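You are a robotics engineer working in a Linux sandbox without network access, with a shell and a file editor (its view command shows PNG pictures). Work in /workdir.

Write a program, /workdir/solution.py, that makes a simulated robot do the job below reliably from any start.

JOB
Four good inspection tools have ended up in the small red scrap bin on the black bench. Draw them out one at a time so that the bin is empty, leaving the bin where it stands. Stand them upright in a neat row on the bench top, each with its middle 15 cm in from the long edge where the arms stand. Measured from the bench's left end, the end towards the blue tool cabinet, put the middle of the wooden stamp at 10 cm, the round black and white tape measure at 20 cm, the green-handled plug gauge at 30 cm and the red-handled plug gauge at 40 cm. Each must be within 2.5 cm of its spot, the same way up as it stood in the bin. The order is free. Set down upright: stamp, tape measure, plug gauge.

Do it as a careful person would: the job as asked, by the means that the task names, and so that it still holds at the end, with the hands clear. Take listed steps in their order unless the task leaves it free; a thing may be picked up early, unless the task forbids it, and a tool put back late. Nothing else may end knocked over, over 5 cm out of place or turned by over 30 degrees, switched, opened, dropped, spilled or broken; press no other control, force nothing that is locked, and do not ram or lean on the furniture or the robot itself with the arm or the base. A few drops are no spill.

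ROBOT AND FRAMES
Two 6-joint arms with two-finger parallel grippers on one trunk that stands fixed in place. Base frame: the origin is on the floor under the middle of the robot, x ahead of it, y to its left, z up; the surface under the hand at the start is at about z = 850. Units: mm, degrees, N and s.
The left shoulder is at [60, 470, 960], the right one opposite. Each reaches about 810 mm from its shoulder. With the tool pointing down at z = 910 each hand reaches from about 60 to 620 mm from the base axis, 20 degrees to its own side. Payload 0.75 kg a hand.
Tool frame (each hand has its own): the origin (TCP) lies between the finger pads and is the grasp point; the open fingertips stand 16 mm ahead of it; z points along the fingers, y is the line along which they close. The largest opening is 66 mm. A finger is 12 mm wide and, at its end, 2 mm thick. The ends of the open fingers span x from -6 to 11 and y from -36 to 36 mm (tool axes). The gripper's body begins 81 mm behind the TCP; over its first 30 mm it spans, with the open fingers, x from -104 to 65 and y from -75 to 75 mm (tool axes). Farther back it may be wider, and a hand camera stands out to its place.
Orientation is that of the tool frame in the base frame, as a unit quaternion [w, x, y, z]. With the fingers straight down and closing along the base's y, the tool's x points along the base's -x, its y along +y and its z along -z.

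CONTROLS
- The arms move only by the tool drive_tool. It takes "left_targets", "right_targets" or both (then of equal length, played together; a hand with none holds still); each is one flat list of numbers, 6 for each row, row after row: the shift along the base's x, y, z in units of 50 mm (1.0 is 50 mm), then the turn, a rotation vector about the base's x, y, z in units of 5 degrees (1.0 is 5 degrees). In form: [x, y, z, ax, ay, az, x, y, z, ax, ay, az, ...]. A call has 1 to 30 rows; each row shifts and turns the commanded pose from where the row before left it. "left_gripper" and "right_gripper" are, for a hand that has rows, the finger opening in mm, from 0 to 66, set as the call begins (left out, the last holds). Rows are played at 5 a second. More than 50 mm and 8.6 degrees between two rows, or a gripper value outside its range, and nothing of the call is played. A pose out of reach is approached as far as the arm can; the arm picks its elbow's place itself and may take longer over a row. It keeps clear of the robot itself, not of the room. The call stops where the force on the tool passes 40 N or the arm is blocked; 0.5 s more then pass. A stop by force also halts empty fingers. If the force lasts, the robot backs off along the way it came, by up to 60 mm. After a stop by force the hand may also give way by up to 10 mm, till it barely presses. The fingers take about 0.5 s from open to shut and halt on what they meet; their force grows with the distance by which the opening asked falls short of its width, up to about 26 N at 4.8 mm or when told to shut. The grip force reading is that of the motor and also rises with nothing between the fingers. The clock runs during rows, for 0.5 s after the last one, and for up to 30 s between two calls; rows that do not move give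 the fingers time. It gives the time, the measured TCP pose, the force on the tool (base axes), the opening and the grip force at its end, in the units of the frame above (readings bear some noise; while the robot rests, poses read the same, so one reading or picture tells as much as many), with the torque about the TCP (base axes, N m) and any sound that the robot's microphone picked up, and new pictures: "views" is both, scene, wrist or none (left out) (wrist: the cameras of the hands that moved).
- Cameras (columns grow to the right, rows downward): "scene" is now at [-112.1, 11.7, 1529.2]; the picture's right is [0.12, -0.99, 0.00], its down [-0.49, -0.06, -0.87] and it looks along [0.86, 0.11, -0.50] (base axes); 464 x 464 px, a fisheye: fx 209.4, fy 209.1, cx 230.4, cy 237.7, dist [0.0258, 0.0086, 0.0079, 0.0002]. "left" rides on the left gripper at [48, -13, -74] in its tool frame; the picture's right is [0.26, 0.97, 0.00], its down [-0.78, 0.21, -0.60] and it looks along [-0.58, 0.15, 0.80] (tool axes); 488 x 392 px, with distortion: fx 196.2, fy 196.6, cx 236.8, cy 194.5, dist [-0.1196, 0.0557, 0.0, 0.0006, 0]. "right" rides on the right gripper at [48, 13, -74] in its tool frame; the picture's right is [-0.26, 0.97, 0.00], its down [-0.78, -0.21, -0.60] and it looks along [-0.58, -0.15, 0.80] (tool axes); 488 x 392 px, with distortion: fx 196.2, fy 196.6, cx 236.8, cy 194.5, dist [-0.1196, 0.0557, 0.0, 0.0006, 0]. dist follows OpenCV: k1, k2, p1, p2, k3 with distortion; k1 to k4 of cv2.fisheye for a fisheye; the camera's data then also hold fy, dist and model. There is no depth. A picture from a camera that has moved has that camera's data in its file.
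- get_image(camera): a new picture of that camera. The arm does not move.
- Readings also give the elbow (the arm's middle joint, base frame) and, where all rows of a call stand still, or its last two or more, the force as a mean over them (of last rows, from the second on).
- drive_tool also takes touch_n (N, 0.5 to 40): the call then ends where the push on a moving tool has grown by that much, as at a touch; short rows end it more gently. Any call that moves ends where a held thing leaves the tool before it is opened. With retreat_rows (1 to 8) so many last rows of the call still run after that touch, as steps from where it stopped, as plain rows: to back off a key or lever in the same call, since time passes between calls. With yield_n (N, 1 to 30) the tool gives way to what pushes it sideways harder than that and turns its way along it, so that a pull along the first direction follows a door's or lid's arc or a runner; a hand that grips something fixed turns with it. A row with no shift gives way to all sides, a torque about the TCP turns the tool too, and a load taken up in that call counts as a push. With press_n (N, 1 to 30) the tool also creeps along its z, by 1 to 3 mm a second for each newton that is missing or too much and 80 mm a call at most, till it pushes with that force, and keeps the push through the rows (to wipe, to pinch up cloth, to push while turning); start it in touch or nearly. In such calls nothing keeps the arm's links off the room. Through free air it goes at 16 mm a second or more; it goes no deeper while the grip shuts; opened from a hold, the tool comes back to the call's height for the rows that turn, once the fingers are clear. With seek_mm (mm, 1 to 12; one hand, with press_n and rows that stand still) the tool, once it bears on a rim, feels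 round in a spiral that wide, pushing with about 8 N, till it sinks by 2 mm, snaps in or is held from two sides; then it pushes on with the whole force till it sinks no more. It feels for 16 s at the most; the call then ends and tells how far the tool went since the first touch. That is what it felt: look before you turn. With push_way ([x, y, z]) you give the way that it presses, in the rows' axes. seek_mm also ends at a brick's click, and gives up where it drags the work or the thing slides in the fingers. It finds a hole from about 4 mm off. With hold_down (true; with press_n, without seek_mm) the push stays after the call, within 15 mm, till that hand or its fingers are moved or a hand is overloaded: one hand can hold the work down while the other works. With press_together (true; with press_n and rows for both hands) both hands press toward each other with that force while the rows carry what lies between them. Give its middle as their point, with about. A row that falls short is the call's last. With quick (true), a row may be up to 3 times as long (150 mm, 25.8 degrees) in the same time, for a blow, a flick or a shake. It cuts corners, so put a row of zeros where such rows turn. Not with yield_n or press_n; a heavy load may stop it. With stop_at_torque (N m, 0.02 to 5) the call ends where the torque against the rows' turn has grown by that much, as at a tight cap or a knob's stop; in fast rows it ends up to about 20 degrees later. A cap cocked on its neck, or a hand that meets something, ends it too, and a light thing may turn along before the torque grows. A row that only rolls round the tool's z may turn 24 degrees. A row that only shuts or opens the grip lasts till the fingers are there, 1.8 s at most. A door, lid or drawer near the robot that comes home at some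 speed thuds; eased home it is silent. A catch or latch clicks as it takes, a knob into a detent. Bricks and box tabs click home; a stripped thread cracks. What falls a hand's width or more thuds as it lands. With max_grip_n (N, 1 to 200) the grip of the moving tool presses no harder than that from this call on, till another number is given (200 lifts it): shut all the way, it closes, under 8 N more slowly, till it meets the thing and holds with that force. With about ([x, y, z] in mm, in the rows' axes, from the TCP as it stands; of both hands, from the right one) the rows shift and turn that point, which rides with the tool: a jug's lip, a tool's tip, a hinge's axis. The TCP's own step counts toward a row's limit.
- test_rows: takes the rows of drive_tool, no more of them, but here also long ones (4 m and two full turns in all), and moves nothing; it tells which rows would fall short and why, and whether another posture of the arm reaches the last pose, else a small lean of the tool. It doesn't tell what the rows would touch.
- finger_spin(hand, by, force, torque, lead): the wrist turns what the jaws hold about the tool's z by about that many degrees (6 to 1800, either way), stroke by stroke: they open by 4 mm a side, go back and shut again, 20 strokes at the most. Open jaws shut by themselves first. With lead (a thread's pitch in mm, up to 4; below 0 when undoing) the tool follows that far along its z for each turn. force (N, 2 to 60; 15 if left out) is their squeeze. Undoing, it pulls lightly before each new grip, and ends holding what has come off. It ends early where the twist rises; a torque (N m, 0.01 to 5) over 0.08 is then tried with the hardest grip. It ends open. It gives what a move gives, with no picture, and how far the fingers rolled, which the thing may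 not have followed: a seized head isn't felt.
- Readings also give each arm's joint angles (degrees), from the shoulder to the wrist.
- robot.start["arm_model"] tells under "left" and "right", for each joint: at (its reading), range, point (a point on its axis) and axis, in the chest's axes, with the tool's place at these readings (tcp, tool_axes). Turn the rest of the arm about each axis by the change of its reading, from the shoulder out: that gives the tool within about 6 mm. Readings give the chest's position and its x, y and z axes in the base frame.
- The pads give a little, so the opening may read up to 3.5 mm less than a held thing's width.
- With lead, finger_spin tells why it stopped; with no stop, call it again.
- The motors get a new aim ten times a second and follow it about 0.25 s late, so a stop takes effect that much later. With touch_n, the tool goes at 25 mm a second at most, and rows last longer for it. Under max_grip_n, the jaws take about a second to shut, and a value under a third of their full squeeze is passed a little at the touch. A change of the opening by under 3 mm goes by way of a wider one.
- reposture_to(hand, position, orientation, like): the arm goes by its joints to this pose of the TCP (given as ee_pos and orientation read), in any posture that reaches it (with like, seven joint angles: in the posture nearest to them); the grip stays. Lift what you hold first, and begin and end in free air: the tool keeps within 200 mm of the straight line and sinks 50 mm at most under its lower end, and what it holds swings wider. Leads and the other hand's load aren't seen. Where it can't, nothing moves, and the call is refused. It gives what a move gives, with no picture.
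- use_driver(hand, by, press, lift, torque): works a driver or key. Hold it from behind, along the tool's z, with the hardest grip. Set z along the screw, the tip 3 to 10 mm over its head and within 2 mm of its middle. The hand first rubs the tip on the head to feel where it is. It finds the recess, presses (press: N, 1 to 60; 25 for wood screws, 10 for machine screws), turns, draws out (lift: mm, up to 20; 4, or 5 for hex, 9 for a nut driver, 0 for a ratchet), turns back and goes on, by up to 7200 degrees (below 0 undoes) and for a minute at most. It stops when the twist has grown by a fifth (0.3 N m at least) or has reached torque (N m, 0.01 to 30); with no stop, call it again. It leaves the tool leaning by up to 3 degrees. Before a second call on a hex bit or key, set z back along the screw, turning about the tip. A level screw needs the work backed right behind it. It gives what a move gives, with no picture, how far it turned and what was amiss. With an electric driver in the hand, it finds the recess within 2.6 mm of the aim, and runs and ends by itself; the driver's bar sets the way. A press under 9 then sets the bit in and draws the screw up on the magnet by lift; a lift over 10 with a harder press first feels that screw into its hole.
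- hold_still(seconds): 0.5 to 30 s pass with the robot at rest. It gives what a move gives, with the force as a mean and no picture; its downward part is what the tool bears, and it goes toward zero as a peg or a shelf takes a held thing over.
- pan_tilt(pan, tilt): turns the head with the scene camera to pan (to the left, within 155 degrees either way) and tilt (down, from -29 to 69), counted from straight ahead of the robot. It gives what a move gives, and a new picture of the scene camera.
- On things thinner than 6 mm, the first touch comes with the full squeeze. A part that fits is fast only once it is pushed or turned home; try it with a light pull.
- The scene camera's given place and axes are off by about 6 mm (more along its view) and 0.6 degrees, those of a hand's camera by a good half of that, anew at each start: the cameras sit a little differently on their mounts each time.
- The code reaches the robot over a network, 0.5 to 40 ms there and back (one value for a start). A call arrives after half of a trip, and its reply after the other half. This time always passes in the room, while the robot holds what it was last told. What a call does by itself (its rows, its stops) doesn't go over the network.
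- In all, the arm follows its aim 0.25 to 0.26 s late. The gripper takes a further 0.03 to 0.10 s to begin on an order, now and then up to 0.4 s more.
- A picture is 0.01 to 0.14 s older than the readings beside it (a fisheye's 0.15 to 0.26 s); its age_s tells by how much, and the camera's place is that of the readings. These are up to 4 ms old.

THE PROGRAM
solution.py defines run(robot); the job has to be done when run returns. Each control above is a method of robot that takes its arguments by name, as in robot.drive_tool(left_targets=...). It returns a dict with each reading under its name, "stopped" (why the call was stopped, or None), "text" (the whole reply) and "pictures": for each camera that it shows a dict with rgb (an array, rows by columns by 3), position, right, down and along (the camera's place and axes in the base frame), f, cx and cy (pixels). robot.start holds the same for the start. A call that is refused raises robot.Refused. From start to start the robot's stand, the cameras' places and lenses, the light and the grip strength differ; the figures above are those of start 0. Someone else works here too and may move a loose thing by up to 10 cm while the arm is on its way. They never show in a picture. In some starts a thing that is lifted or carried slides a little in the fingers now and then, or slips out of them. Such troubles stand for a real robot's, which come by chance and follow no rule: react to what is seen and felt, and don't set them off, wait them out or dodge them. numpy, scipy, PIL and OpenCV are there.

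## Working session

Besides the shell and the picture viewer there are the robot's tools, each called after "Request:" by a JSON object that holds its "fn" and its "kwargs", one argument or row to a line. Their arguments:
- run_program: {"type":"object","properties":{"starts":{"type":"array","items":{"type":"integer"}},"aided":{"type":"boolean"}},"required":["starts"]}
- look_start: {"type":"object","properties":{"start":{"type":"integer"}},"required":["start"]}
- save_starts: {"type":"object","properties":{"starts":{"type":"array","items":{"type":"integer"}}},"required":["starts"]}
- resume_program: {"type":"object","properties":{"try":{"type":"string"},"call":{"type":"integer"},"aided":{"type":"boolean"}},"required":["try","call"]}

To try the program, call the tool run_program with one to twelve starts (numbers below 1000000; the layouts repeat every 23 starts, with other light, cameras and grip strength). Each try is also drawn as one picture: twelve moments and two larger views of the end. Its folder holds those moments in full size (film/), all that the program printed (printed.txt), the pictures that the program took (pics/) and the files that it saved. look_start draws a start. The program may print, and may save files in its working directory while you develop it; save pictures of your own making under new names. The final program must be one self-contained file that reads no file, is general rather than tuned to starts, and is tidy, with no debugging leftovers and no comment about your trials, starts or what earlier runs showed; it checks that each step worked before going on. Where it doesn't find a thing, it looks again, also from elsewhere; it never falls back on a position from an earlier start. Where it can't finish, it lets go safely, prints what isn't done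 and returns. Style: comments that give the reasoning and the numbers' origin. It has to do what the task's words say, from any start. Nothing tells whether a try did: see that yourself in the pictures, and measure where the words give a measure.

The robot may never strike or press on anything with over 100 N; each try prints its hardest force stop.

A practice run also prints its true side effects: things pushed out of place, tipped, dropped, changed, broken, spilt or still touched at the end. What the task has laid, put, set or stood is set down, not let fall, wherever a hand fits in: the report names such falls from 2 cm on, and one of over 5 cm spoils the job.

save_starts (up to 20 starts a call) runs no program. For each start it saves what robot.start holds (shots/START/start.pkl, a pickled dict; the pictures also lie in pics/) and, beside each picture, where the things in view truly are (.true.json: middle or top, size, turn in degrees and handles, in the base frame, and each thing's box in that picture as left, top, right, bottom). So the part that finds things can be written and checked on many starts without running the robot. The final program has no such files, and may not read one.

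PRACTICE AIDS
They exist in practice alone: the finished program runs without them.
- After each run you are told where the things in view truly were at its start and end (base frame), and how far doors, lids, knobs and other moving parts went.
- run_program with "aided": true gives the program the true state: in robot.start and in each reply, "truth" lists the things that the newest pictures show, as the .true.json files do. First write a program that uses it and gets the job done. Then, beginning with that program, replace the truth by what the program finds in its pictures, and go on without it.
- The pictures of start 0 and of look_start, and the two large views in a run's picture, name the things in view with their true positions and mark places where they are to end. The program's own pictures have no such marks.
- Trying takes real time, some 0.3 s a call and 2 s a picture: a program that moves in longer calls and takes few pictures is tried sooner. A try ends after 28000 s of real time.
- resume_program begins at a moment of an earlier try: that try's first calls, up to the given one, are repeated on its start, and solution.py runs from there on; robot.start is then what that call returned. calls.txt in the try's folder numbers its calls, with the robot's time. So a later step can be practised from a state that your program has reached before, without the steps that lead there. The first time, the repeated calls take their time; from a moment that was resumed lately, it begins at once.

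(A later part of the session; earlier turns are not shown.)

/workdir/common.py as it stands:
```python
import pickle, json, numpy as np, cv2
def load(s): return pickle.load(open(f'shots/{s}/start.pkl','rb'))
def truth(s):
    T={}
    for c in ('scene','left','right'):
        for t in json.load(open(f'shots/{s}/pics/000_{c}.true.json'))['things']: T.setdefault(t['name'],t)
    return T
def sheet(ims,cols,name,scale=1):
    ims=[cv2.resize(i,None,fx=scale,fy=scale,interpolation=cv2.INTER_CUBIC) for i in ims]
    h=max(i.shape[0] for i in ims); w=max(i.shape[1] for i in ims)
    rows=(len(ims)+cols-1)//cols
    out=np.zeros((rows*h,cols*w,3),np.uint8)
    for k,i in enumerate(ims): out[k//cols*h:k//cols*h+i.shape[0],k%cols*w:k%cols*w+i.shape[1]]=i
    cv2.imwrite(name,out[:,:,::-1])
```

View /workdir/v/a.png

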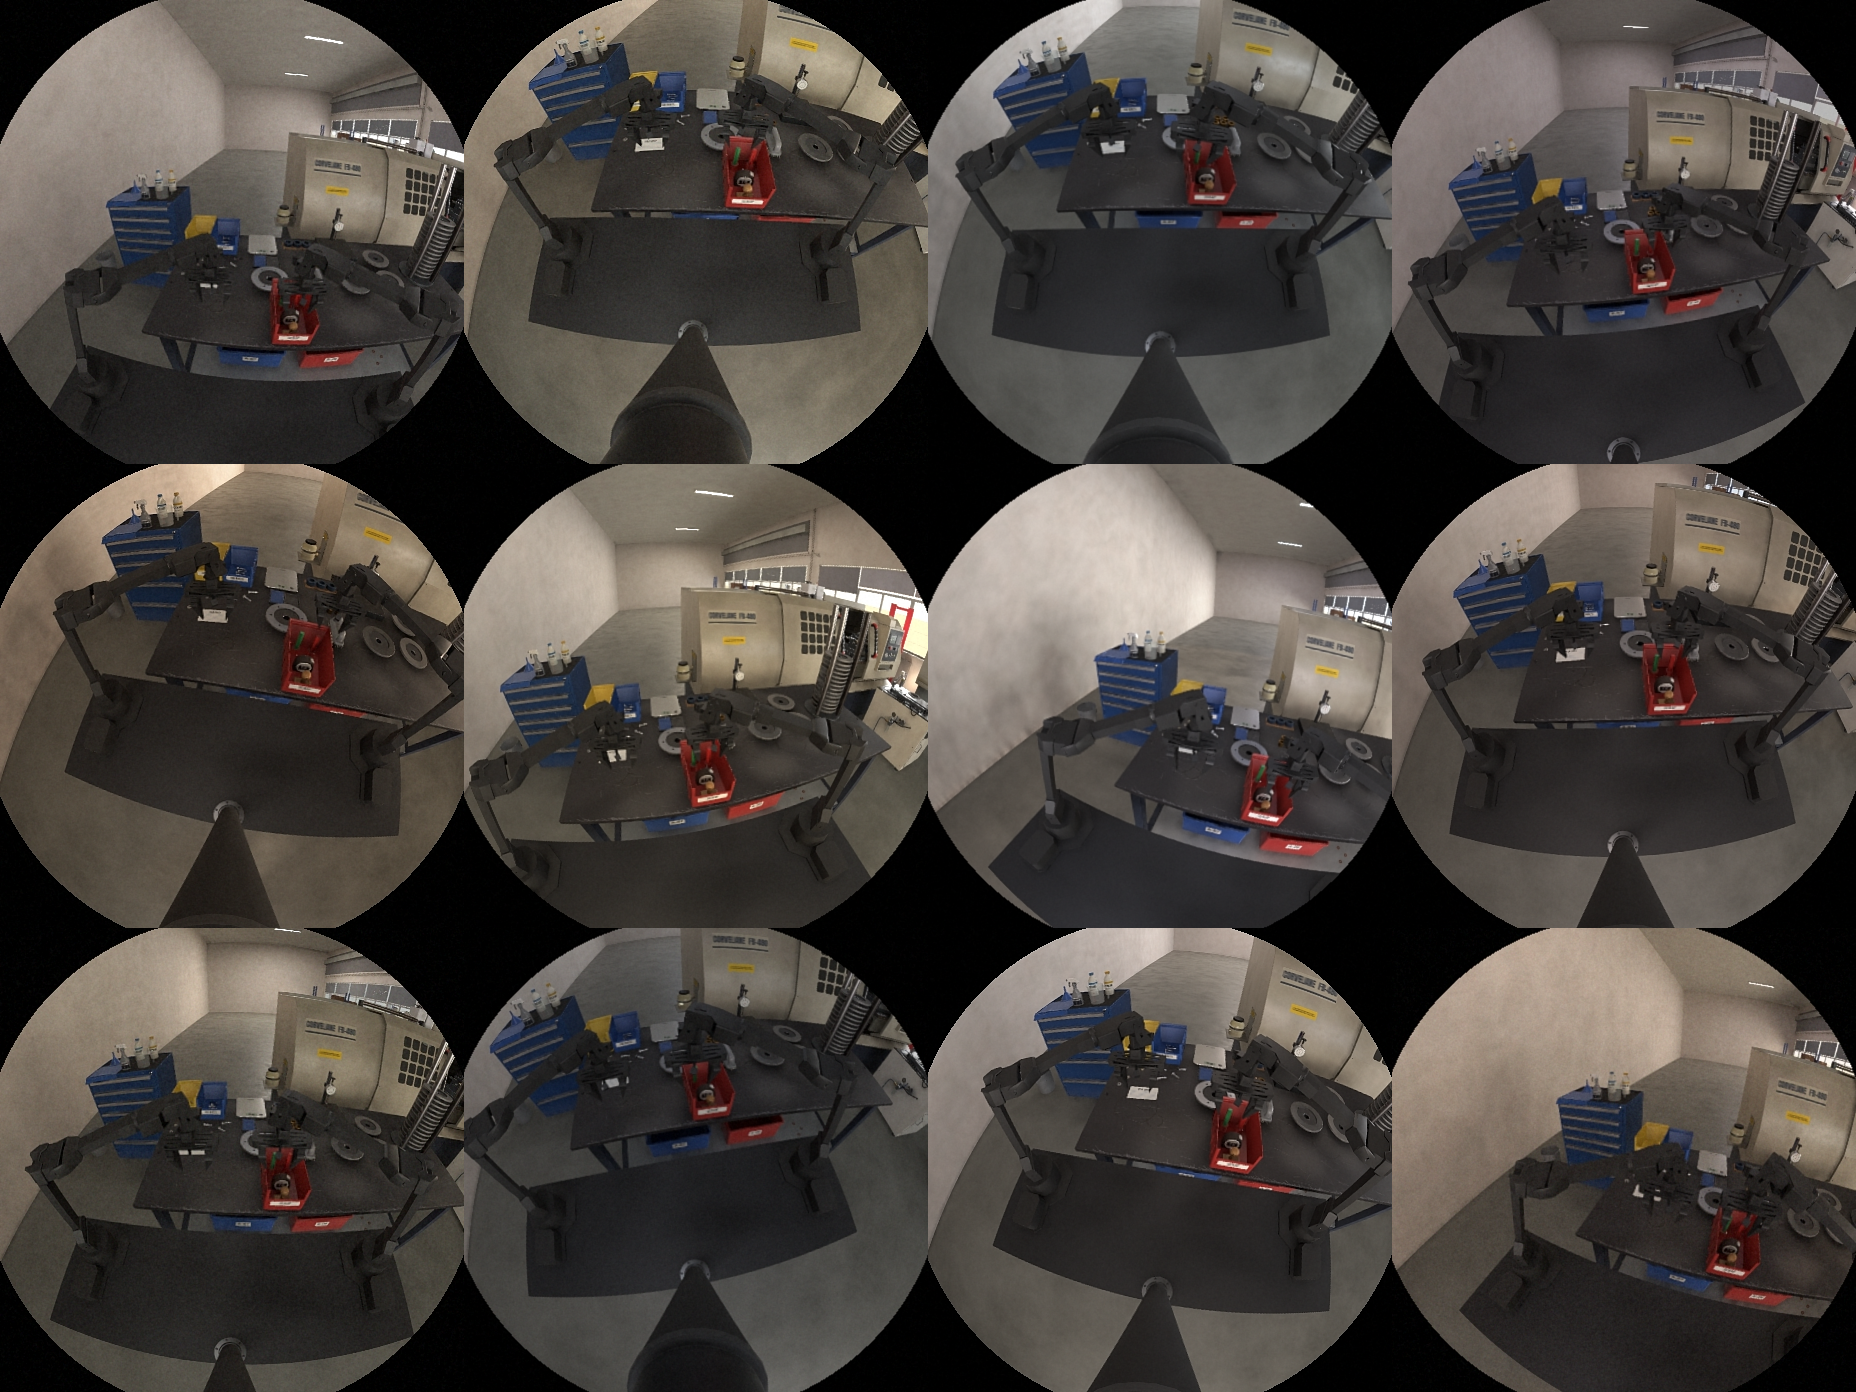

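View /workdir/v/b.png

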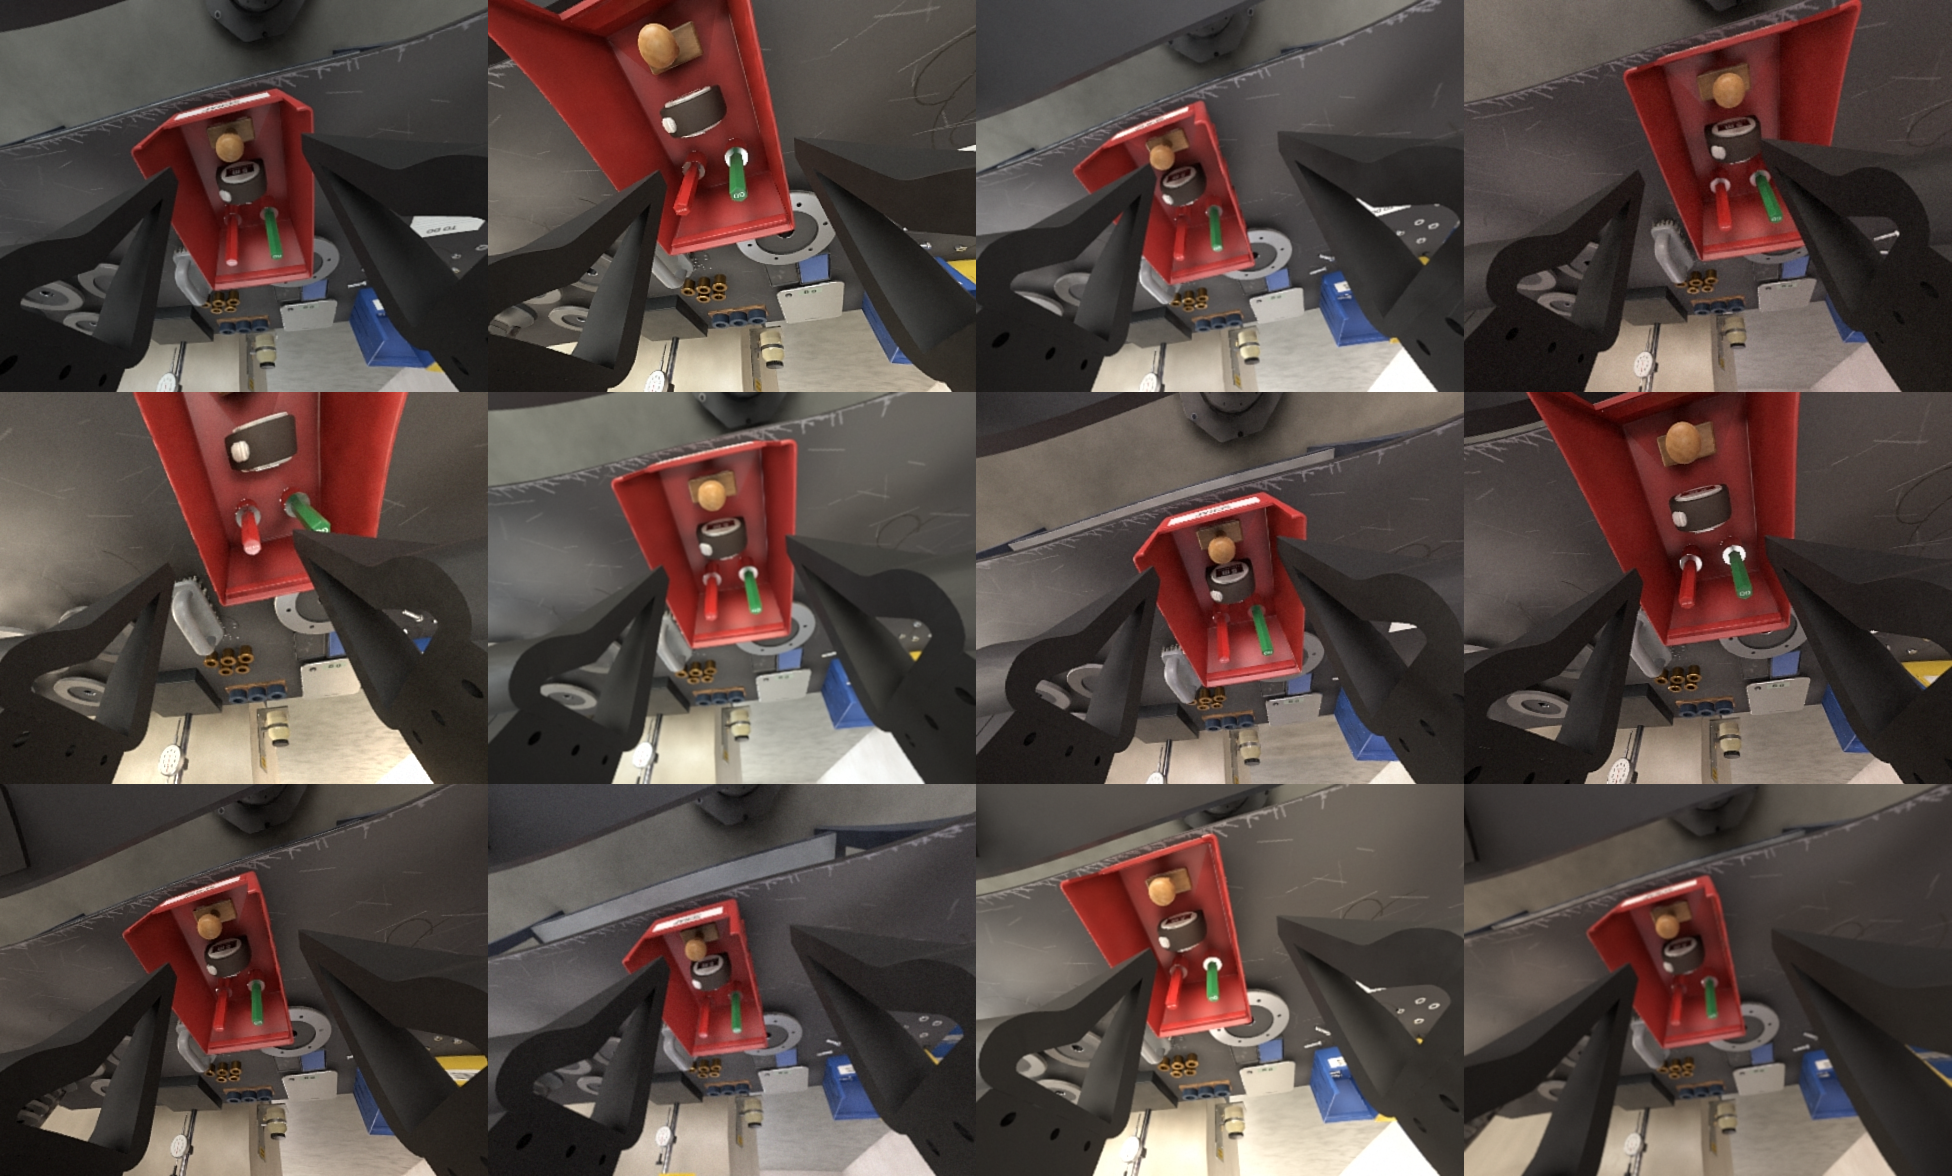

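View /workdir/v/c.png

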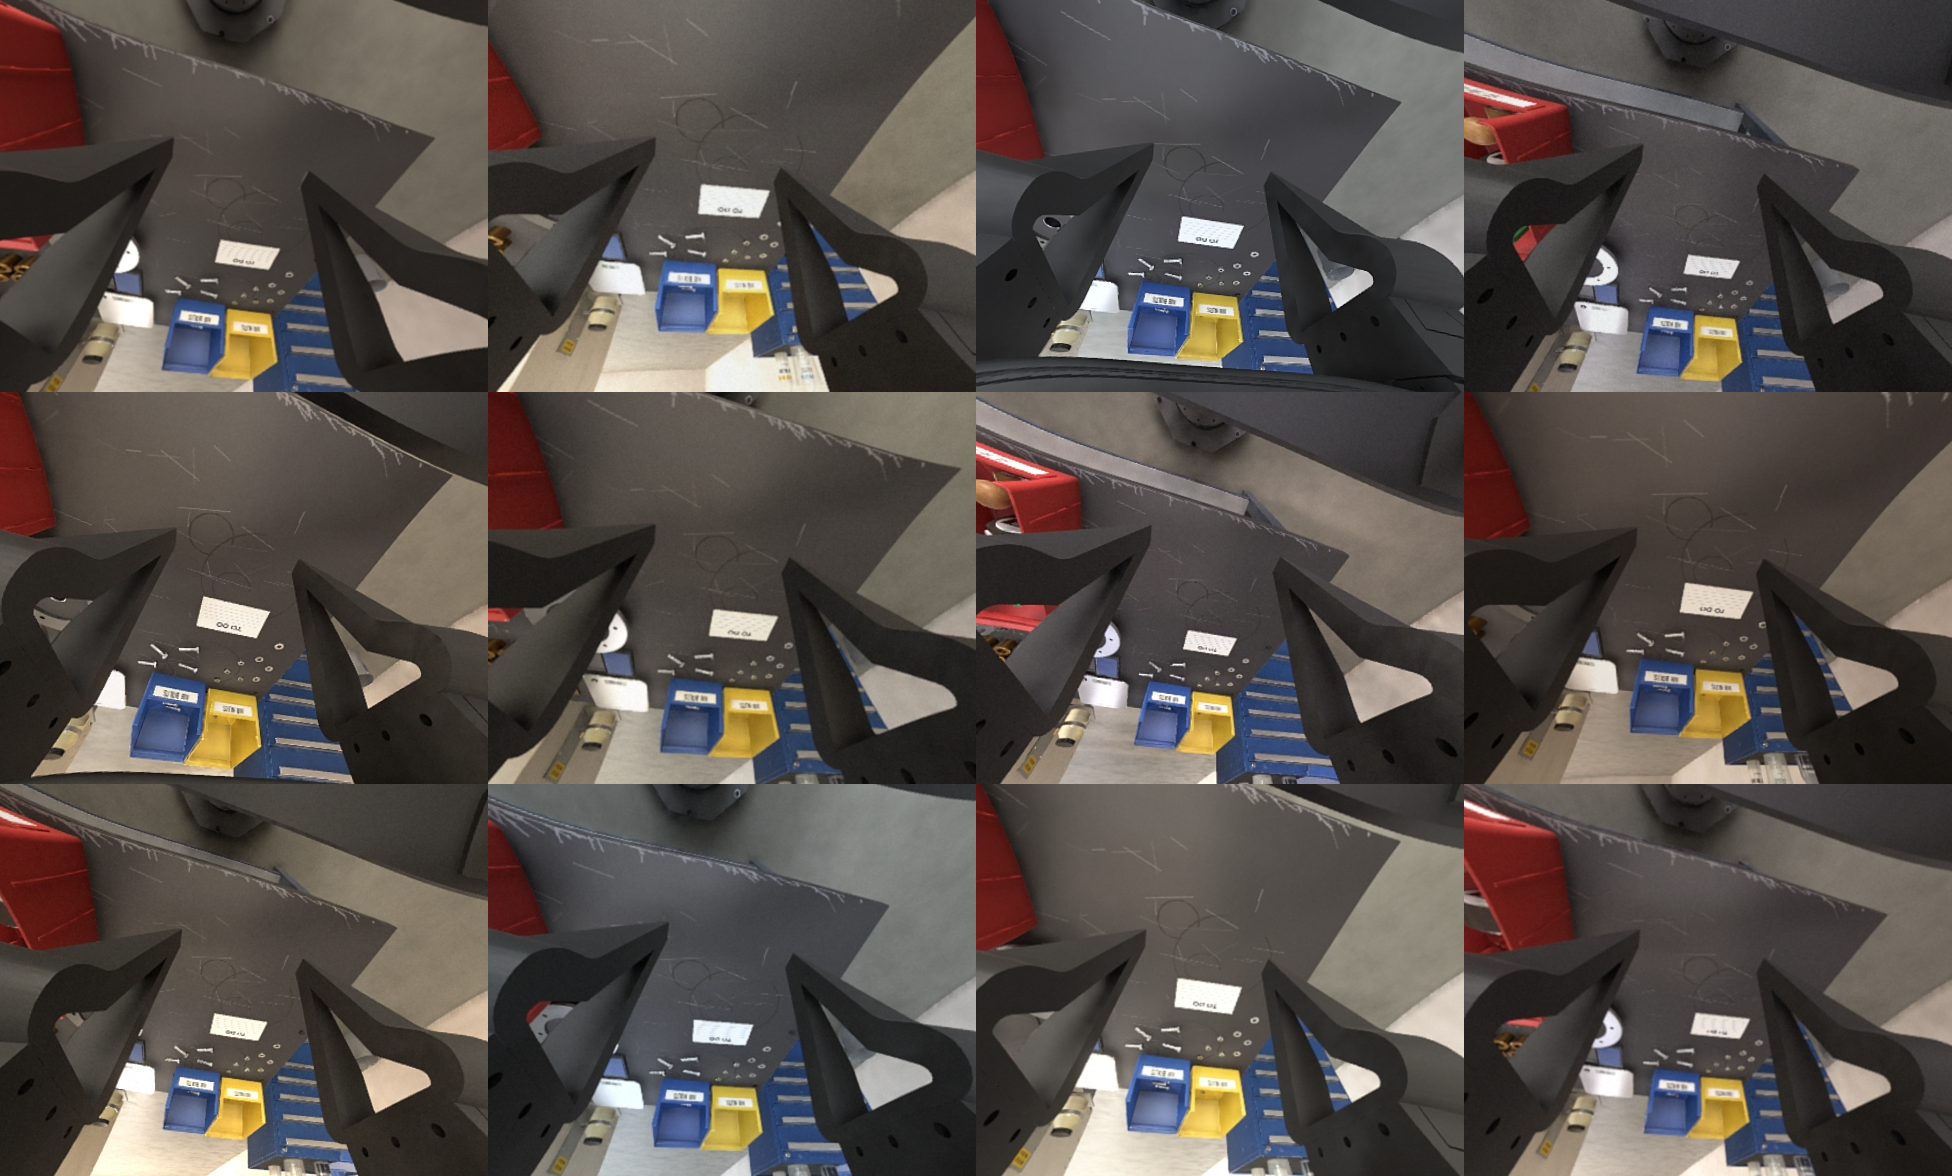

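```bash
cd /workdir; python3 -c "
from common import *
from scipy.spatial.transform import Rotation as R
np.set_printoptions(precision=2,suppress=True,linewidth=200)
for s in range(24):
    d=load(s)
    for h in ('left','right'):
        q=d[h+'_orientation']; Rm=R.from_quat(q[1:]+q[:1]).as_matrix(); p=d['pictures'][h]
        print(s,h[0],(Rm.T@(p['position']-d[h+'_ee_pos'])).round(1),Rm.T@p['along'],p['f'],p['cx'],p['cy'],p['dist'][:2],p['rgb'].shape[:2], end='  ')
    p=d['pictures']['scene']; print(p['f'],p['rgb'].shape[:2])
"
python3 -c "
from common import *
sheet([load(s)['pictures']['right']['rgb'][0:290,100:360] for s in (1,7)],2,'v/a.png',3)
"
```

```text
0 l [ 48.5 -13.4 -74.5] [-0.58  0.15  0.8 ] 196.2 236.8 194.5 [-0.12  0.06] (392, 488)  0 r [ 48.6  13.9 -74.6] [-0.58 -0.15  0.8 ] 196.2 236.8 194.5 [-0.12  0.06] (392, 488)  209.4 (464, 464)
1 l [ 48.  -12.9 -74.5] [-0.58  0.15  0.8 ] 196.2 236.8 194.5 [-0.12  0.06] (392, 488)  1 r [ 49.4  13.  -74.7] [-0.58 -0.15  0.8 ] 196.2 236.8 194.5 [-0.12  0.06] (392, 488)  209.4 (464, 464)
2 l [ 49.3 -12.9 -74.2] [-0.58  0.15  0.8 ] 196.2 236.8 194.5 [-0.12  0.06] (392, 488)  2 r [ 47.2  13.1 -75. ] [-0.58 -0.15  0.8 ] 196.2 236.8 194.5 [-0.12  0.06] (392, 488)  209.4 (464, 464)
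3 l [ 48.7 -12.5 -74.2] [-0.58  0.16  0.8 ] 196.2 236.8 194.5 [-0.12  0.06] (392, 488)  3 r [ 47.9  12.2 -74.5] [-0.58 -0.15  0.8 ] 196.2 236.8 194.5 [-0.12  0.06] (392, 488)  209.4 (464, 464)
4 l [ 48.8 -12.6 -74.2] [-0.58  0.15  0.8 ] 196.2 236.8 194.5 [-0.12  0.06] (392, 488)  4 r [ 47.6  12.5 -74.7] [-0.58 -0.15  0.8 ] 196.2 236.8 194.5 [-0.12  0.06] (392, 488)  209.4 (464, 464)
5 l [ 48.8 -12.6 -74.1] [-0.58  0.15  0.8 ] 196.2 236.8 194.5 [-0.12  0.06] (392, 488)  5 r [ 47.6  12.7 -74.5] [-0.58 -0.15  0.8 ] 196.2 236.8 194.5 [-0.12  0.06] (392, 488)  209.4 (464, 464)
6 l [ 49.2 -12.8 -74.3] [-0.58  0.15  0.8 ] 196.2 236.8 194.5 [-0.12  0.06] (392, 488)  6 r [ 47.4  13.4 -74.8] [-0.58 -0.15  0.8 ] 196.2 236.8 194.5 [-0.12  0.06] (392, 488)  209.4 (464, 464)
7 l [ 48.6 -12.6 -74.2] [-0.58  0.15  0.8 ] 196.2 236.8 194.5 [-0.12  0.06] (392, 488)  7 r [ 47.5  12.6 -74.8] [-0.58 -0.16  0.8 ] 196.2 236.8 194.5 [-0.12  0.06] (392, 488)  209.4 (464, 464)
8 l [ 48.6 -12.4 -74.1] [-0.58  0.15  0.8 ] 196.2 236.8 194.5 [-0.12  0.06] (392, 488)  8 r [ 48.6  11.9 -74.4] [-0.58 -0.15  0.8 ] 196.2 236.8 194.5 [-0.12  0.06] (392, 488)  209.4 (464, 464)
9 l [ 49.1 -13.1 -74.2] [-0.57  0.15  0.8 ] 196.2 236.8 194.5 [-0.12  0.06] (392, 488)  9 r [ 47.6  13.4 -74.8] [-0.58 -0.15  0.8 ] 196.2 236.8 194.5 [-0.12  0.06] (392, 488)  209.4 (464, 464)
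10 l [ 48.4 -13.3 -74.2] [-0.58  0.15  0.8 ] 196.2 236.8 194.5 [-0.12  0.06] (392, 488)  10 r [ 49.4  13.8 -74.4] [-0.58 -0.15  0.8 ] 196.2 236.8 194.5 [-0.12  0.06] (392, 488)  209.4 (464, 464)
11 l [ 47.8 -12.9 -74.2] [-0.58  0.15  0.8 ] 196.2 236.8 194.5 [-0.12  0.06] (392, 488)  11 r [ 50.2  12.7 -75. ] [-0.58 -0.15  0.8 ] 196.2 236.8 194.5 [-0.12  0.06] (392, 488)  209.4 (464, 464)
12 l [ 48.4 -13.5 -74.1] [-0.58  0.15  0.8 ] 196.2 236.8 194.5 [-0.12  0.06] (392, 488)  12 r [ 49.6  13.1 -74.4] [-0.58 -0.15  0.8 ] 196.2 236.8 194.5 [-0.12  0.06] (392, 488)  209.4 (464, 464)
13 l [ 48.  -12.6 -74. ] [-0.58  0.15  0.8 ] 196.2 236.8 194.5 [-0.12  0.06] (392, 488)  13 r [ 49.1  12.1 -74.6] [-0.58 -0.15  0.8 ] 196.2 236.8 194.5 [-0.12  0.06] (392, 488)  209.4 (464, 464)
14 l [ 49.1 -13.1 -74.2] [-0.58  0.15  0.8 ] 196.2 236.8 194.5 [-0.12  0.06] (392, 488)  14 r [ 47.8  13.7 -75. ] [-0.58 -0.15  0.8 ] 196.2 236.8 194.5 [-0.12  0.06] (392, 488)  209.4 (464, 464)
15 l [ 48.2 -13.3 -74. ] [-0.58  0.15  0.8 ] 196.2 236.8 194.5 [-0.12  0.06] (392, 488)  15 r [ 49.8  13.4 -74.7] [-0.58 -0.15  0.8 ] 196.2 236.8 194.5 [-0.12  0.06] (392, 488)  209.4 (464, 464)
16 l [ 48.8 -12.7 -74.2] [-0.58  0.15  0.8 ] 196.2 236.8 194.5 [-0.12  0.06] (392, 488)  16 r [ 47.7  13.1 -74.5] [-0.58 -0.15  0.8 ] 196.2 236.8 194.5 [-0.12  0.06] (392, 488)  209.4 (464, 464)
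17 l [ 48.7 -12.5 -74.1] [-0.58  0.15  0.8 ] 196.2 236.8 194.5 [-0.12  0.06] (392, 488)  17 r [ 47.7  11.9 -74.7] [-0.58 -0.15  0.8 ] 196.2 236.8 194.5 [-0.12  0.06] (392, 488)  209.4 (464, 464)
18 l [ 49.1 -13.2 -74.4] [-0.58  0.15  0.8 ] 196.2 236.8 194.5 [-0.12  0.06] (392, 488)  18 r [ 48.4  13.8 -74.8] [-0.58 -0.15  0.8 ] 196.2 236.8 194.5 [-0.12  0.06] (392, 488)  209.4 (464, 464)
19 l [ 48.6 -12.1 -74.2] [-0.58  0.15  0.8 ] 196.2 236.8 194.5 [-0.12  0.06] (392, 488)  19 r [ 48.4  11.7 -74.9] [-0.58 -0.15  0.8 ] 196.2 236.8 194.5 [-0.12  0.06] (392, 488)  209.4 (464, 464)
20 l [ 48.2 -12.4 -74.4] [-0.58  0.15  0.8 ] 196.2 236.8 194.5 [-0.12  0.06] (392, 488)  20 r [ 48.9  11.5 -74.7] [-0.58 -0.15  0.8 ] 196.2 236.8 194.5 [-0.12  0.06] (392, 488)  209.4 (464, 464)
21 l [ 48.3 -13.3 -74.3] [-0.58  0.15  0.8 ] 196.2 236.8 194.5 [-0.12  0.06] (392, 488)  21 r [ 49.8  13.3 -75. ] [-0.58 -0.15  0.8 ] 196.2 236.8 194.5 [-0.12  0.06] (392, 488)  209.4 (464, 464)
22 l [ 48.5 -12.2 -74. ] [-0.58  0.15  0.8 ] 196.2 236.8 194.5 [-0.12  0.06] (392, 488)  22 r [ 48.9  11.7 -74.8] [-0.58 -0.15  0.8 ] 196.2 236.8 194.5 [-0.12  0.06] (392, 488)  209.4 (464, 464)
23 l [ 47.9 -12.8 -74.3] [-0.57  0.15  0.8 ] 196.2 236.8 194.5 [-0.12  0.06] (392, 488)  23 r [ 49.7  12.6 -74.4] [-0.58 -0.15  0.8 ] 196.2 236.8 194.5 [-0.12  0.06] (392, 488)  209.4 (464, 464)
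```

View /workdir/v/a.png

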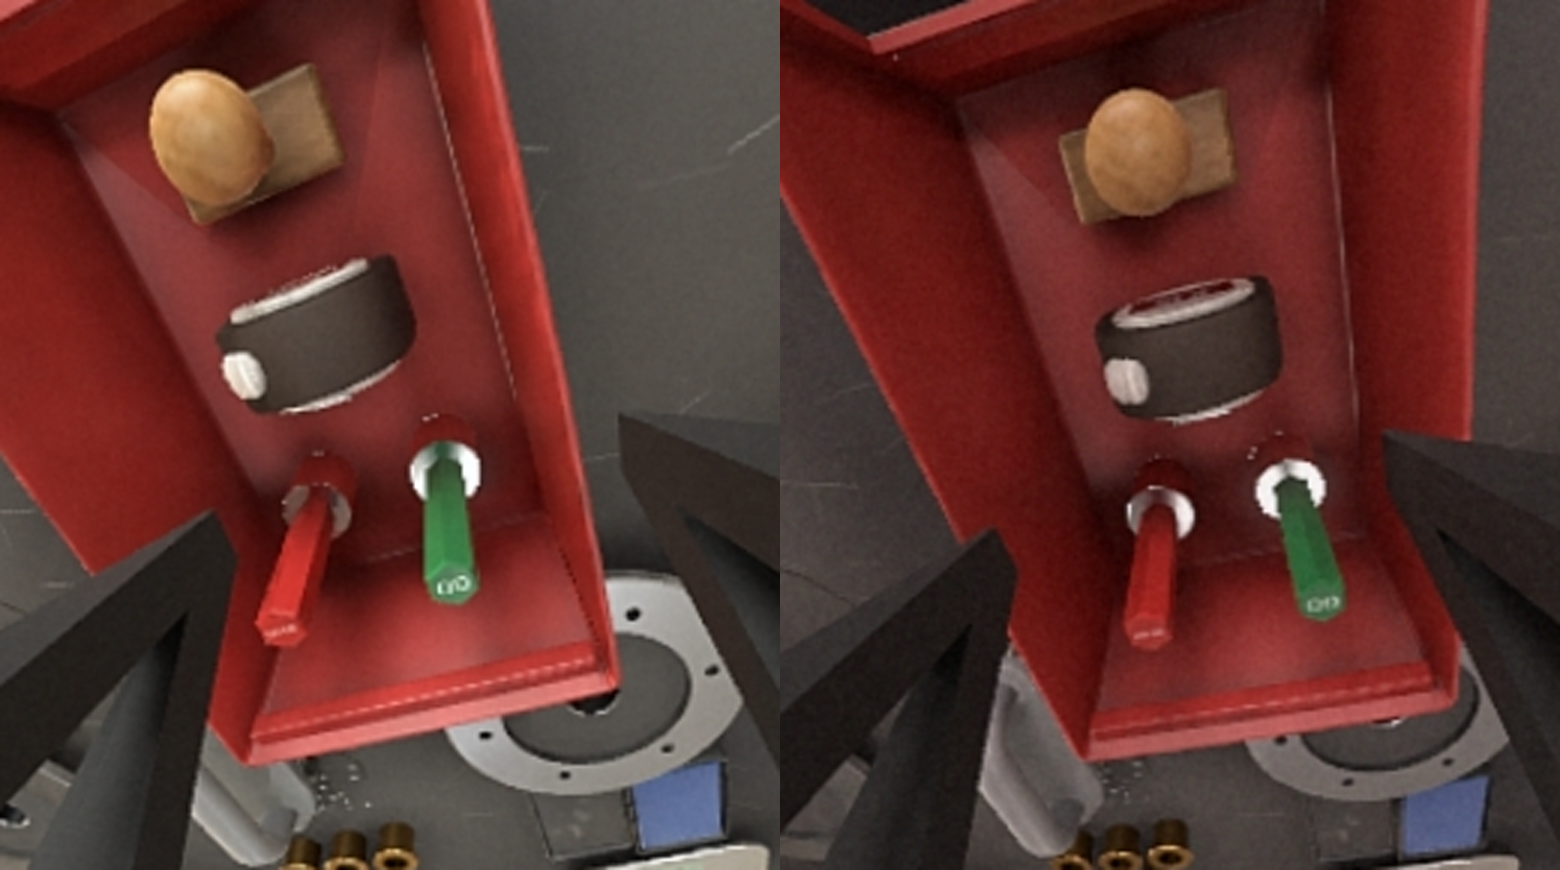

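```bash
cd /workdir; cat > solution.py <<'E'
import numpy as np, pickle
from scipy.spatial.transform import Rotation as Rot
DOWN=np.diag([-1.,1,-1])
def ori(yaw,lean=0,roll=0):
    return Rot.from_euler('z',yaw,degrees=True).as_matrix()@Rot.from_euler('yx',[lean,roll],degrees=True).as_matrix()@DOWN
def pose(r,h):
    q=r[h+'_orientation']; return np.array(r[h+'_ee_pos'],float),Rot.from_quat(list(q[1:])+[q[0]]).as_matrix()
def run(robot):
    log=[('start',None,robot.start)]
    cmd={h:pose(robot.start,h) for h in('left','right')}
    def go(h,p,R,views='wrist',**kw):
        p=np.array(p,float); p0,R0=cmd[h]
        d=p-p0; w=np.degrees(Rot.from_matrix(R@R0.T).as_rotvec())
        n=int(max(1,np.ceil(np.linalg.norm(d)/30),np.ceil(np.linalg.norm(w)/8)))
        rows=list(np.r_[d/50/n,w/5/n])*n+[0]*12
        r=robot.drive_tool(**{h+'_targets':[float(x) for x in rows]},views=views,**kw)
        cmd[h]=(p,R); pm,Rm=pose(r,h)
        print(len(log),h,p,'err',(pm-p).round(1),np.degrees(Rot.from_matrix(Rm@R.T).as_rotvec()).round(1),r[h+'_wrist_force'],r[h+'_joint angles'],r['stopped'],r['time_s'])
        log.append((h,(p,R),r)); return r
    r=robot.pan_tilt(pan=0,tilt=52); log.append(('head',None,r)); print(r['text'])
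    r=go('left',[350,300,1080],ori(0)); print(r['text'])
    for p,y,l in [([400,-170,1080],0,0),([440,-170,1020],0,0),([400,-170,1060],0,25),([420,-170,1060],45,0),([420,-170,1060],90,0),([490,-170,1010],90,0),([355,-170,1010],90,0),([420,-170,1060],90,25),([420,-170,1060],-45,0),([420,-170,1060],-90,0),([420,-170,1060],0,0),([350,0,1040],0,0),([350,0,930],0,0),([350,0,930],90,0),([350,0,1040],90,0),([450,0,1000],50,-20)]:
        go('right',p,ori(y,l),views='both' if y==90 and p[2]==930 else 'wrist')
    for g in (45,30,15,0,66): go('right',[450,0,1000],ori(50,-20),right_gripper=g)
    go('right',[300,-400,1100],ori(0))
    for p,y,l in [([400,250,1100],0,25),([450,300,1000],0,0),([450,300,930],0,0),([450,200,1000],45,0),([450,200,1050],90,0),([450,200,1050],-45,0),([450,200,1050],-90,0),([450,100,960],-90,0),([350,0,1020],-90,0),([350,0,930],-90,0),([350,0,1020],0,0),([350,100,1120],0,25)]:
        go('left',p,ori(y,l))
    for g in (45,30,15,0,66): go('left',[350,100,1120],ori(0,25),left_gripper=g)
    go('left',[250,520,1100],ori(0),views='both')
    pickle.dump(log,open('log.pkl','wb'))
E
```

```text
(no output)
```

Request:
{"fn": "run_program", "kwargs": {
  "starts": [0],
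  "aided": true
}}

```text
start 0: the program ran to its end; ended at 87 s after 42 calls; force stops 0; side effects: none; picture: runs/003_start0/film.png
truly, at the start (base frame, mm): rubber stamp middle [355.0, -170.0, 893.0], turned -90.0 degrees; bench front strip top [425.0, -450.0, 850.0], turned -90.0 degrees; tape measure middle [420.0, -170.0, 887.0], turned -90.0 degrees; green plug gauge middle [490.0, -140.0, 911.0], turned -90.0 degrees; red plug gauge middle [490.0, -200.0, 911.0], turned -90.0 degrees; scrap tray middle [430.0, -170.0, 912.0], turned -90.0 degrees; job card middle [630.0, 210.0, 851.0], turned -87.0 degrees; drilled flange middle [660.0, -100.0, 866.0], turned -145.0 degrees; scrubbing brush middle [647.0, -325.0, 892.0], turned 0.0 degrees
truly, at the end (base frame, mm): rubber stamp middle [355.0, -170.0, 893.0], turned -90.0 degrees; bench front strip top [425.0, -450.0, 850.0], turned -90.0 degrees; tape measure middle [420.0, -170.0, 887.0], turned -90.0 degrees; green plug gauge middle [490.0, -140.0, 911.0], turned -90.0 degrees; red plug gauge middle [490.0, -200.0, 911.0], turned -90.0 degrees; scrap tray middle [430.0, -170.0, 912.0], turned -90.0 degrees; scrubbing brush middle [647.0, -325.0, 892.0], turned 0.0 degrees; turned flange middle [660.0, -550.0, 866.0], turned -100.0 degrees
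truly, parts that move: parts scale tare button slides from 0 (shut) to 2 (open) mm: -0 at the start, -0 to -0 on the way, -0 at the end
e 49.7
25 left [ 400.  250. 1100.] err [-4.6  3.4  2.6] [-0.7 -1.5  0.1] [-18.4, 9.3, -11.0] [27.3, 24.1, 0.0, 51.1, 13.6, 124.8, 33.1] None 51.0
26 left [ 450.  300. 1000.] err [-2.3  1.6 -7.1] [-0.1  0.7  0. ] [16.7, -8.7, 3.2] [23.3, 13.5, 0.0, 85.1, 0.4, 82.0, 23.2] None 53.0
27 left [450. 300. 930.] err [-4.7  2.9  7.4] [-0.9 -1.1  0.1] [2.3, 0.1, 6.2] [23.3, 14.3, 0.0, 95.0, 0.4, 69.3, 23.2] None 54.5
28 left [ 450.  200. 1000.] err [-5.9  3.4  3.1] [ 0.6 -1.5 -0.1] [-14.9, 11.0, -6.8] [35.3, 21.4, 0.0, 71.4, -1.3, 86.3, 80.2] None 56.7
29 left [ 450.  200. 1050.] err [-4.4  2.9  2.7] [ 1.9 -0.6 -0.2] [-16.6, 13.2, -10.1] [35.5, 23.4, 0.0, 58.7, -1.8, 98.4, 125.0] None 58.8
30 left [ 450.  200. 1050.] err [-2.9  2.2 -4.6] [-1.1  1.1  0.2] [-11.7, 7.5, -8.6] [34.1, 23.4, 0.0, 60.2, 1.5, 96.7, -10.7] None 63.2
31 left [ 450.  200. 1050.] err [-2.7  2.2  2. ] [-0.9  1.9  0.3] [-16.6, 10.9, -8.9] [33.9, 24.2, 0.0, 57.6, 1.8, 99.2, -55.6] None 65.3
32 left [450. 100. 960.] err [-2.8  6.5  1.1] [-0.6  2.2  0.2] [-13.2, 12.9, -2.7] [42.5, 39.1, 0.0, 49.9, 1.8, 92.3, -47.4] None 67.3
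33 left [ 350.    0. 1020.] err [ 1.   6.9 -0.8] [-0.8  1.5  0.2] [-3.3, 5.9, 0.1] [57.2, 52.4, 0.0, 13.3, 1.9, 114.5, -31.9] None 69.2
34 left [350.   0. 930.] err [  0.2   7.5 -19.4] [1.1 2.9 0.6] [18.0, -26.6, 1.8] [57.2, 45.3, 0.0, 48.3, 1.9, 88.9, -32.3] None 70.8
35 left [ 350.    0. 1020.] err [-0.4  6.7 -2.2] [-0.5 -1.1 -0.1] [-12.6, 23.7, -9.7] [58.2, 46.1, 0.0, 25.9, -0.6, 107.0, 57.9] None 74.2
36 left [ 350.  100. 1120.] err [ -3.9 -54.9 -65.7] [  0.  -15.9   0.1] [-6.5, 7.2, -3.4] [53.2, 47.4, 0.0, 16.4, 8.6, 121.3, 57.4] None 75.5
37 left [ 350.  100. 1120.] err [ -4.3 -54.5 -62.8] [ -0.3 -16.1   0.2] [-2.0, 2.0, -0.7] [53.2, 47.5, 0.0, 15.6, 8.7, 121.8, 57.5] None 76.9
38 left [ 350.  100. 1120.] err [ -4.  -54.6 -67.7] [  0.4 -15.6   0.1] [5.1, -8.2, 4.2] [53.2, 47.5, 0.0, 16.7, 8.7, 121.4, 57.5] None 78.2
39 left [ 350.  100. 1120.] err [ -4.  -54.6 -67.9] [  0.4 -15.6   0.1] [5.3, -7.5, 3.5] [53.2, 47.5, 0.0, 16.7, 8.7, 121.4, 57.5] None 79.4
40 left [ 350.  100. 1120.] err [ -3.9 -54.4 -62.7] [ -0.3 -16.1   0.2] [-6.8, 8.0, -3.7] [53.1, 47.5, 0.0, 15.7, 8.7, 121.7, 57.5] None 80.7
41 left [ 350.  100. 1120.] err [ -4.2 -53.6 -57.8] [ -0.7 -16.4   0.1] [-5.3, 8.7, -2.3] [53.1, 47.3, 0.0, 14.9, 8.7, 122.1, 57.4] None 82.9
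42 left [ 250.  520. 1100.] err [ -3.4 -52.2 -59.9] [ -1.  -15.6  -0.1] [7.5, -2.5, 6.3] [-0.7, -44.3, 0.0, 131.2, 1.3, 77.4, -1.0] None 86.9
```

```bash
cd /workdir; ls runs/003_start0 runs/003_start0/pics | head -30; head -75 runs/003_start0/printed.txt | cut -c1-260
```

```text
runs/003_start0:
calls.txt
film
film.png
log.pkl
pics
printed.txt
solution.py

runs/003_start0/pics:
000_left.json
000_left.png
000_right.json
000_right.png
000_scene.json
000_scene.png
001_scene.json
001_scene.png
002_left.json
002_left.png
003_right.json
003_right.png
004_right.json
004_right.png
006_right.json
006_right.png
007_right.json
007_right.png
008_right.json
008_right.png
time_s: 1.3
left_ee_pos: [336.9, 110.5, 1050.3]
left_orientation: [-0.002, 0.0, 1.0, 0.005]
left_wrist_force: [-4.0, 5.9, -5.1]
left_wrist_torque: [-0.23, -0.28, 0.01]
left_finger_gap: 66.1
left_grasp_force: 0.1
left_joint angles: [52.4, 19.7, 0.0, 64.9, 0.0, 96.0, 52.4]
left_elbow: [156.1, 345.1, 1222.1]
right_ee_pos: [318.8, -153.5, 1050.9]
right_orientation: [-0.004, -0.001, 1.0, -0.004]
right_wrist_force: [3.0, 3.9, 3.7]
right_wrist_torque: [-0.36, 0.23, 0.04]
right_finger_gap: 66.1
right_grasp_force: 0.0
right_joint angles: [50.7, 10.1, 0.0, 78.8, 0.0, 91.8, 50.6]
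right_elbow: [130.0, -384.1, 1245.1]
chest position: [0.2, 0.0, 960.0]
chest axes: [[1.0, 0.0, 0.0], [0.0, 1.0, 0.0], [0.0, 0.0, 1.0]]
head pan, tilt: [0.0, 52.0]
2 left [ 350.  300. 1080.] err [ 2.9 -1.6 -0.5] [-0.1  0.6  0.1] [13.1, -8.0, 5.6] [30.1, -3.4, 0.0, 90.3, 0.5, 93.6, 30.1] None 3.6
time_s: 3.6
left_ee_pos: [352.9, 298.4, 1079.5]
left_orientation: [-0.005, -0.001, 1.0, -0.001]
left_wrist_force: [13.1, -8.0, 5.6]
left_mean force: [11.59, -7.65, 5.34]
left_wrist_torque: [-0.03, -0.12, 0.05]
left_finger_gap: 66.1
left_grasp_force: 0.0
left_joint angles: [30.1, -3.4, 0.0, 90.3, 0.5, 93.6, 30.1]
left_elbow: [96.0, 449.0, 1263.1]
right_ee_pos: [318.8, -153.5, 1050.8]
right_orientation: [-0.004, -0.001, 1.0, -0.004]
right_wrist_force: [2.5, 2.6, 2.6]
right_mean force: [2.8, 3.13, 2.89]
right_wrist_torque: [-0.28, 0.21, 0.0]
right_finger_gap: 66.1
right_grasp_force: 0.1
right_joint angles: [50.7, 10.1, 0.0, 78.9, 0.0, 91.7, 50.6]
right_elbow: [130.0, -384.1, 1245.1]
left joints allow a turn about the tool's z of: [200.0, -140.0]
chest position: [0.2, 0.0, 960.0]
chest axes: [[1.0, 0.0, 0.0], [0.0, 1.0, 0.0], [0.0, 0.0, 1.0]]
head pan, tilt: [0.0, 52.0]
3 right [ 400. -170. 1080.] err [-1.1  0.1  1.4] [ 0.2 -0.2  0. ] [3.6, 3.1, 6.2] [41.5, 19.8, 0.0, 58.8, 0.1, 101.1, 41.5] None 5.2
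4 right [ 440. -170. 1020.] err [0.  1.2 6.4] [ 0.6 -0.6  0. ] [3.8, 3.4, 7.4] [38.4, 25.4, 0.0, 60.6, 0.1, 93.2, 38.4] None 6.7
5 right [ 400. -170. 1060.] err [-0.6 -0.8  3.7] [-0.  -0.5 -0.1] [-22.7, -14.8, -11.7] [35.3, 37.3, 0.0, 36.6, 17.2, 125.2, 42.9] None 8.5
6 right [ 420. -170. 1060.] err [  2.    1.4 -11.2] [-0.7  2.2 -0.2] [15.6, 12.3, 5.8] [39.4, 25.2, 0.0, 56.7, 0.9, 100.3, -5.3] None 10.8
7 right [ 420. -170. 1060.] err [ 0.7  0.6 -7.8] [-0.6  2.7 -0.4] [-5.6, -4.6, -6.7] [39.3, 25.1, 0.0, 56.1, 1.2, 101.1, -50.1] None 13.0
8 right [ 490. -170. 1010.] err [-2.  -0.2 -0.4] [ 0.1  1.9 -0.3] [-25.8, -17.0, -10.7] [34.6, 38.1, 0.0, 42.4, 1.1, 101.1, -55.0] None 14.5
9 right [ 355. -170. 1010.] err [ 1.4 -0.8 -8.1] [-1.   2.8 -0.2] [14.8, 13.3, 4.6] [44.7, 14.4, 0.0, 82.2, 1.2, 86.1, -45.3] None 16.5
10 right [ 420. -170. 1060.] err [-1.8 -0.7  0.1] [ 1.7  1.5 -0.4] [-20.0, -21.2, -13.5] [46.1, 40.2, 0.0, 31.8, -18.1, 124.9, -52.0] None 17.8
11 right [ 420. -170. 1060.] err [  0.3   1.9 -15.2] [-2.5 -0.1  0.1] [14.0, 10.1, 3.0] [40.8, 24.3, 0.0, 59.0, -1.9, 98.3, 85.4] None 22.4
12 right [ 420. -170. 1060.] err [-2.5 -1.  -7.6] [-3.3  0.4  0.2] [-11.3, -9.6, -10.5] [40.8, 24.2, 0.0, 57.6, -2.2, 100.6, 130.2] None 24.5
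13 right [ 420. -170. 1060.] err [ -1.3   2.1 -13.9] [-0.7  0.   0. ] [11.1, 8.8, 2.9] [40.3, 23.0, 0.0, 60.6, -0.5, 96.8, 40.2] None 27.9
14 right [ 350.    0. 1040.] err [  0.5 -13.5  -1.8] [ 0.1 -1.4  0.2] [-5.8, -9.4, -2.3] [57.9, 49.8, 0.0, 14.5, -1.2, 114.8, 57.2] None 29.9
15 right [350.   0. 930.] err [ -3.4 -16.9 -22.6] [-1.7 -0.3  0.1] [17.1, 25.9, 1.6] [58.1, 41.3, 0.0, 56.1, -1.2, 83.8, 58.2] None 31.8
16 right [350.   0. 930.] err [ -2.3 -16.1 -13.5] [ 0.2  1.7 -0.2] [-10.1, -13.9, -5.9] [57.1, 41.0, 0.0, 55.0, 1.5, 84.9, -33.0] None 35.1
17 right [ 350.    0. 1040.] err [ -0.7 -14.   -5.2] [1.1 1.1 0.2] [-10.6, -16.3, -6.7] [57.0, 48.6, 0.0, 17.7, 1.7, 113.4, -32.5] None 36.9
18 right [ 450.    0. 1000.] err [  0.1 -12.6 -24.7] [-0.1  1.4  0.3] [21.5, 25.8, 6.1] [49.1, 39.4, 0.0, 48.7, 1.4, 72.9, -1.4] None 39.0
19 right [ 450.    0. 1000.] err [  0.2 -12.6 -24.5] [-0.   1.4  0.4] [18.8, 22.4, 5.0] [49.1, 39.4, 0.0, 48.8, 1.4, 72.8, -1.4] None 40.4
20 right [ 450.    0. 1000.] err [  0.4 -13.  -24.2] [-0.2  1.2  0.4] [7.8, 10.0, -2.3] [49.1, 39.3, 0.0, 48.8, 1.3, 72.9, -1.4] None 41.7
21 right [ 450.    0. 1000.] err [  0.5 -12.7 -23.9] [-0.   1.2  0.4] [17.5, 21.2, 4.5] [49.1, 39.3, 0.0, 48.8, 1.3, 72.8, -1.4] None 43.1
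22 right [ 450.    0. 1000.] err [  0.8 -13.1 -23.6] [-0.1  1.1  0.4] [11.0, 12.9, 0.3] [49.1, 39.2, 0.0, 48.8, 1.2, 72.8, -1.4] None 44.2
23 right [ 450.    0. 1000.] err [  0.7 -13.  -23. ] [-0.   1.2  0.3] [2.8, 2.4, -4.8] [49.0, 39.2, 0.0, 48.8, 1.3, 72.9, -1.4] None 45.8
24 right [ 300. -400. 1100.] err [ 4.6 -9.7 -0.4] [ 0.7 -1.   0.1] [12.8, 3.7, 6.3] [13.5, -20.5, 0.0, 103.3, 0.4, 96.1, 13.3] None 49.7
25 left [ 400.  250. 1100.] err [-4.6  3.4  2.6] [-0.7 -1.5  0.1] [-18.4, 9.3, -11.0] [27.3, 24.1, 0.0, 51.1, 13.6, 124.8, 33.1] None 51.0
26 left [ 450.  300. 1000.] err [-2.3  1.6 -7.1] [-0.1  0.7  0. ] [16.7, -8.7, 3.2] [23.3, 13.5, 0.0, 85.1, 0.4, 82.0, 23.2] None 53.0
27 left [450. 300. 930.] err [-4.7  2.9  7.4] [-0.9 -1.1  0.1] [2.3, 0.1, 6.2] [23.3, 14.3, 0.0, 95.0, 0.4, 69.3, 23.2] None 54.5
28 left [ 450.  200. 1000.] err [-5.9  3.4  3.1] [ 0.6 -1.5 -0.1] [-14.9, 11.0, -6.8] [35.3, 21.4, 0.0, 71.4, -1.3, 86.3, 80.2] None 56.7
29 left [ 450.  200. 1050.] err [-4.4  2.9  2.7] [ 1.9 -0.6 -0.2] [-16.6, 13.2, -10.1] [35.5, 23.4, 0.0, 58.7, -1.8, 98.4, 125.0] None 58.8
30 left [ 450.  200. 1050.] err [-2.9  2.2 -4.6] [-1.1  1.1  0.2] [-11.7, 7.5, -8.6] [34.1, 23.4, 0.0, 60.2, 1.5, 96.7, -10.7] None 63.2
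31 left [ 450.  200. 1050.] err [-2.7  2.2  2. ] [-0.9  1.9  0.3] [-16.6, 10.9, -8.9] [33.9, 24.2, 0.0, 57.6, 1.8, 99.2, -55.6] None 65.3
32 left [450. 100. 960.] err [-2.8  6.5  1.1] [-0.6  2.2  0.2] [-13.2, 12.9, -2.7] [42.5, 39.1, 0.0, 49.9, 1.8, 92.3, -47.4] None 67.3
33 left [ 350.    0. 1020.] err [ 1.   6.9 -0.8] [-0.8  1.5  0.2] [-3.3, 5.9, 0.1] [57.2, 52.4, 0.0, 13.3, 1.9, 114.5, -31.9] None 69.2
```

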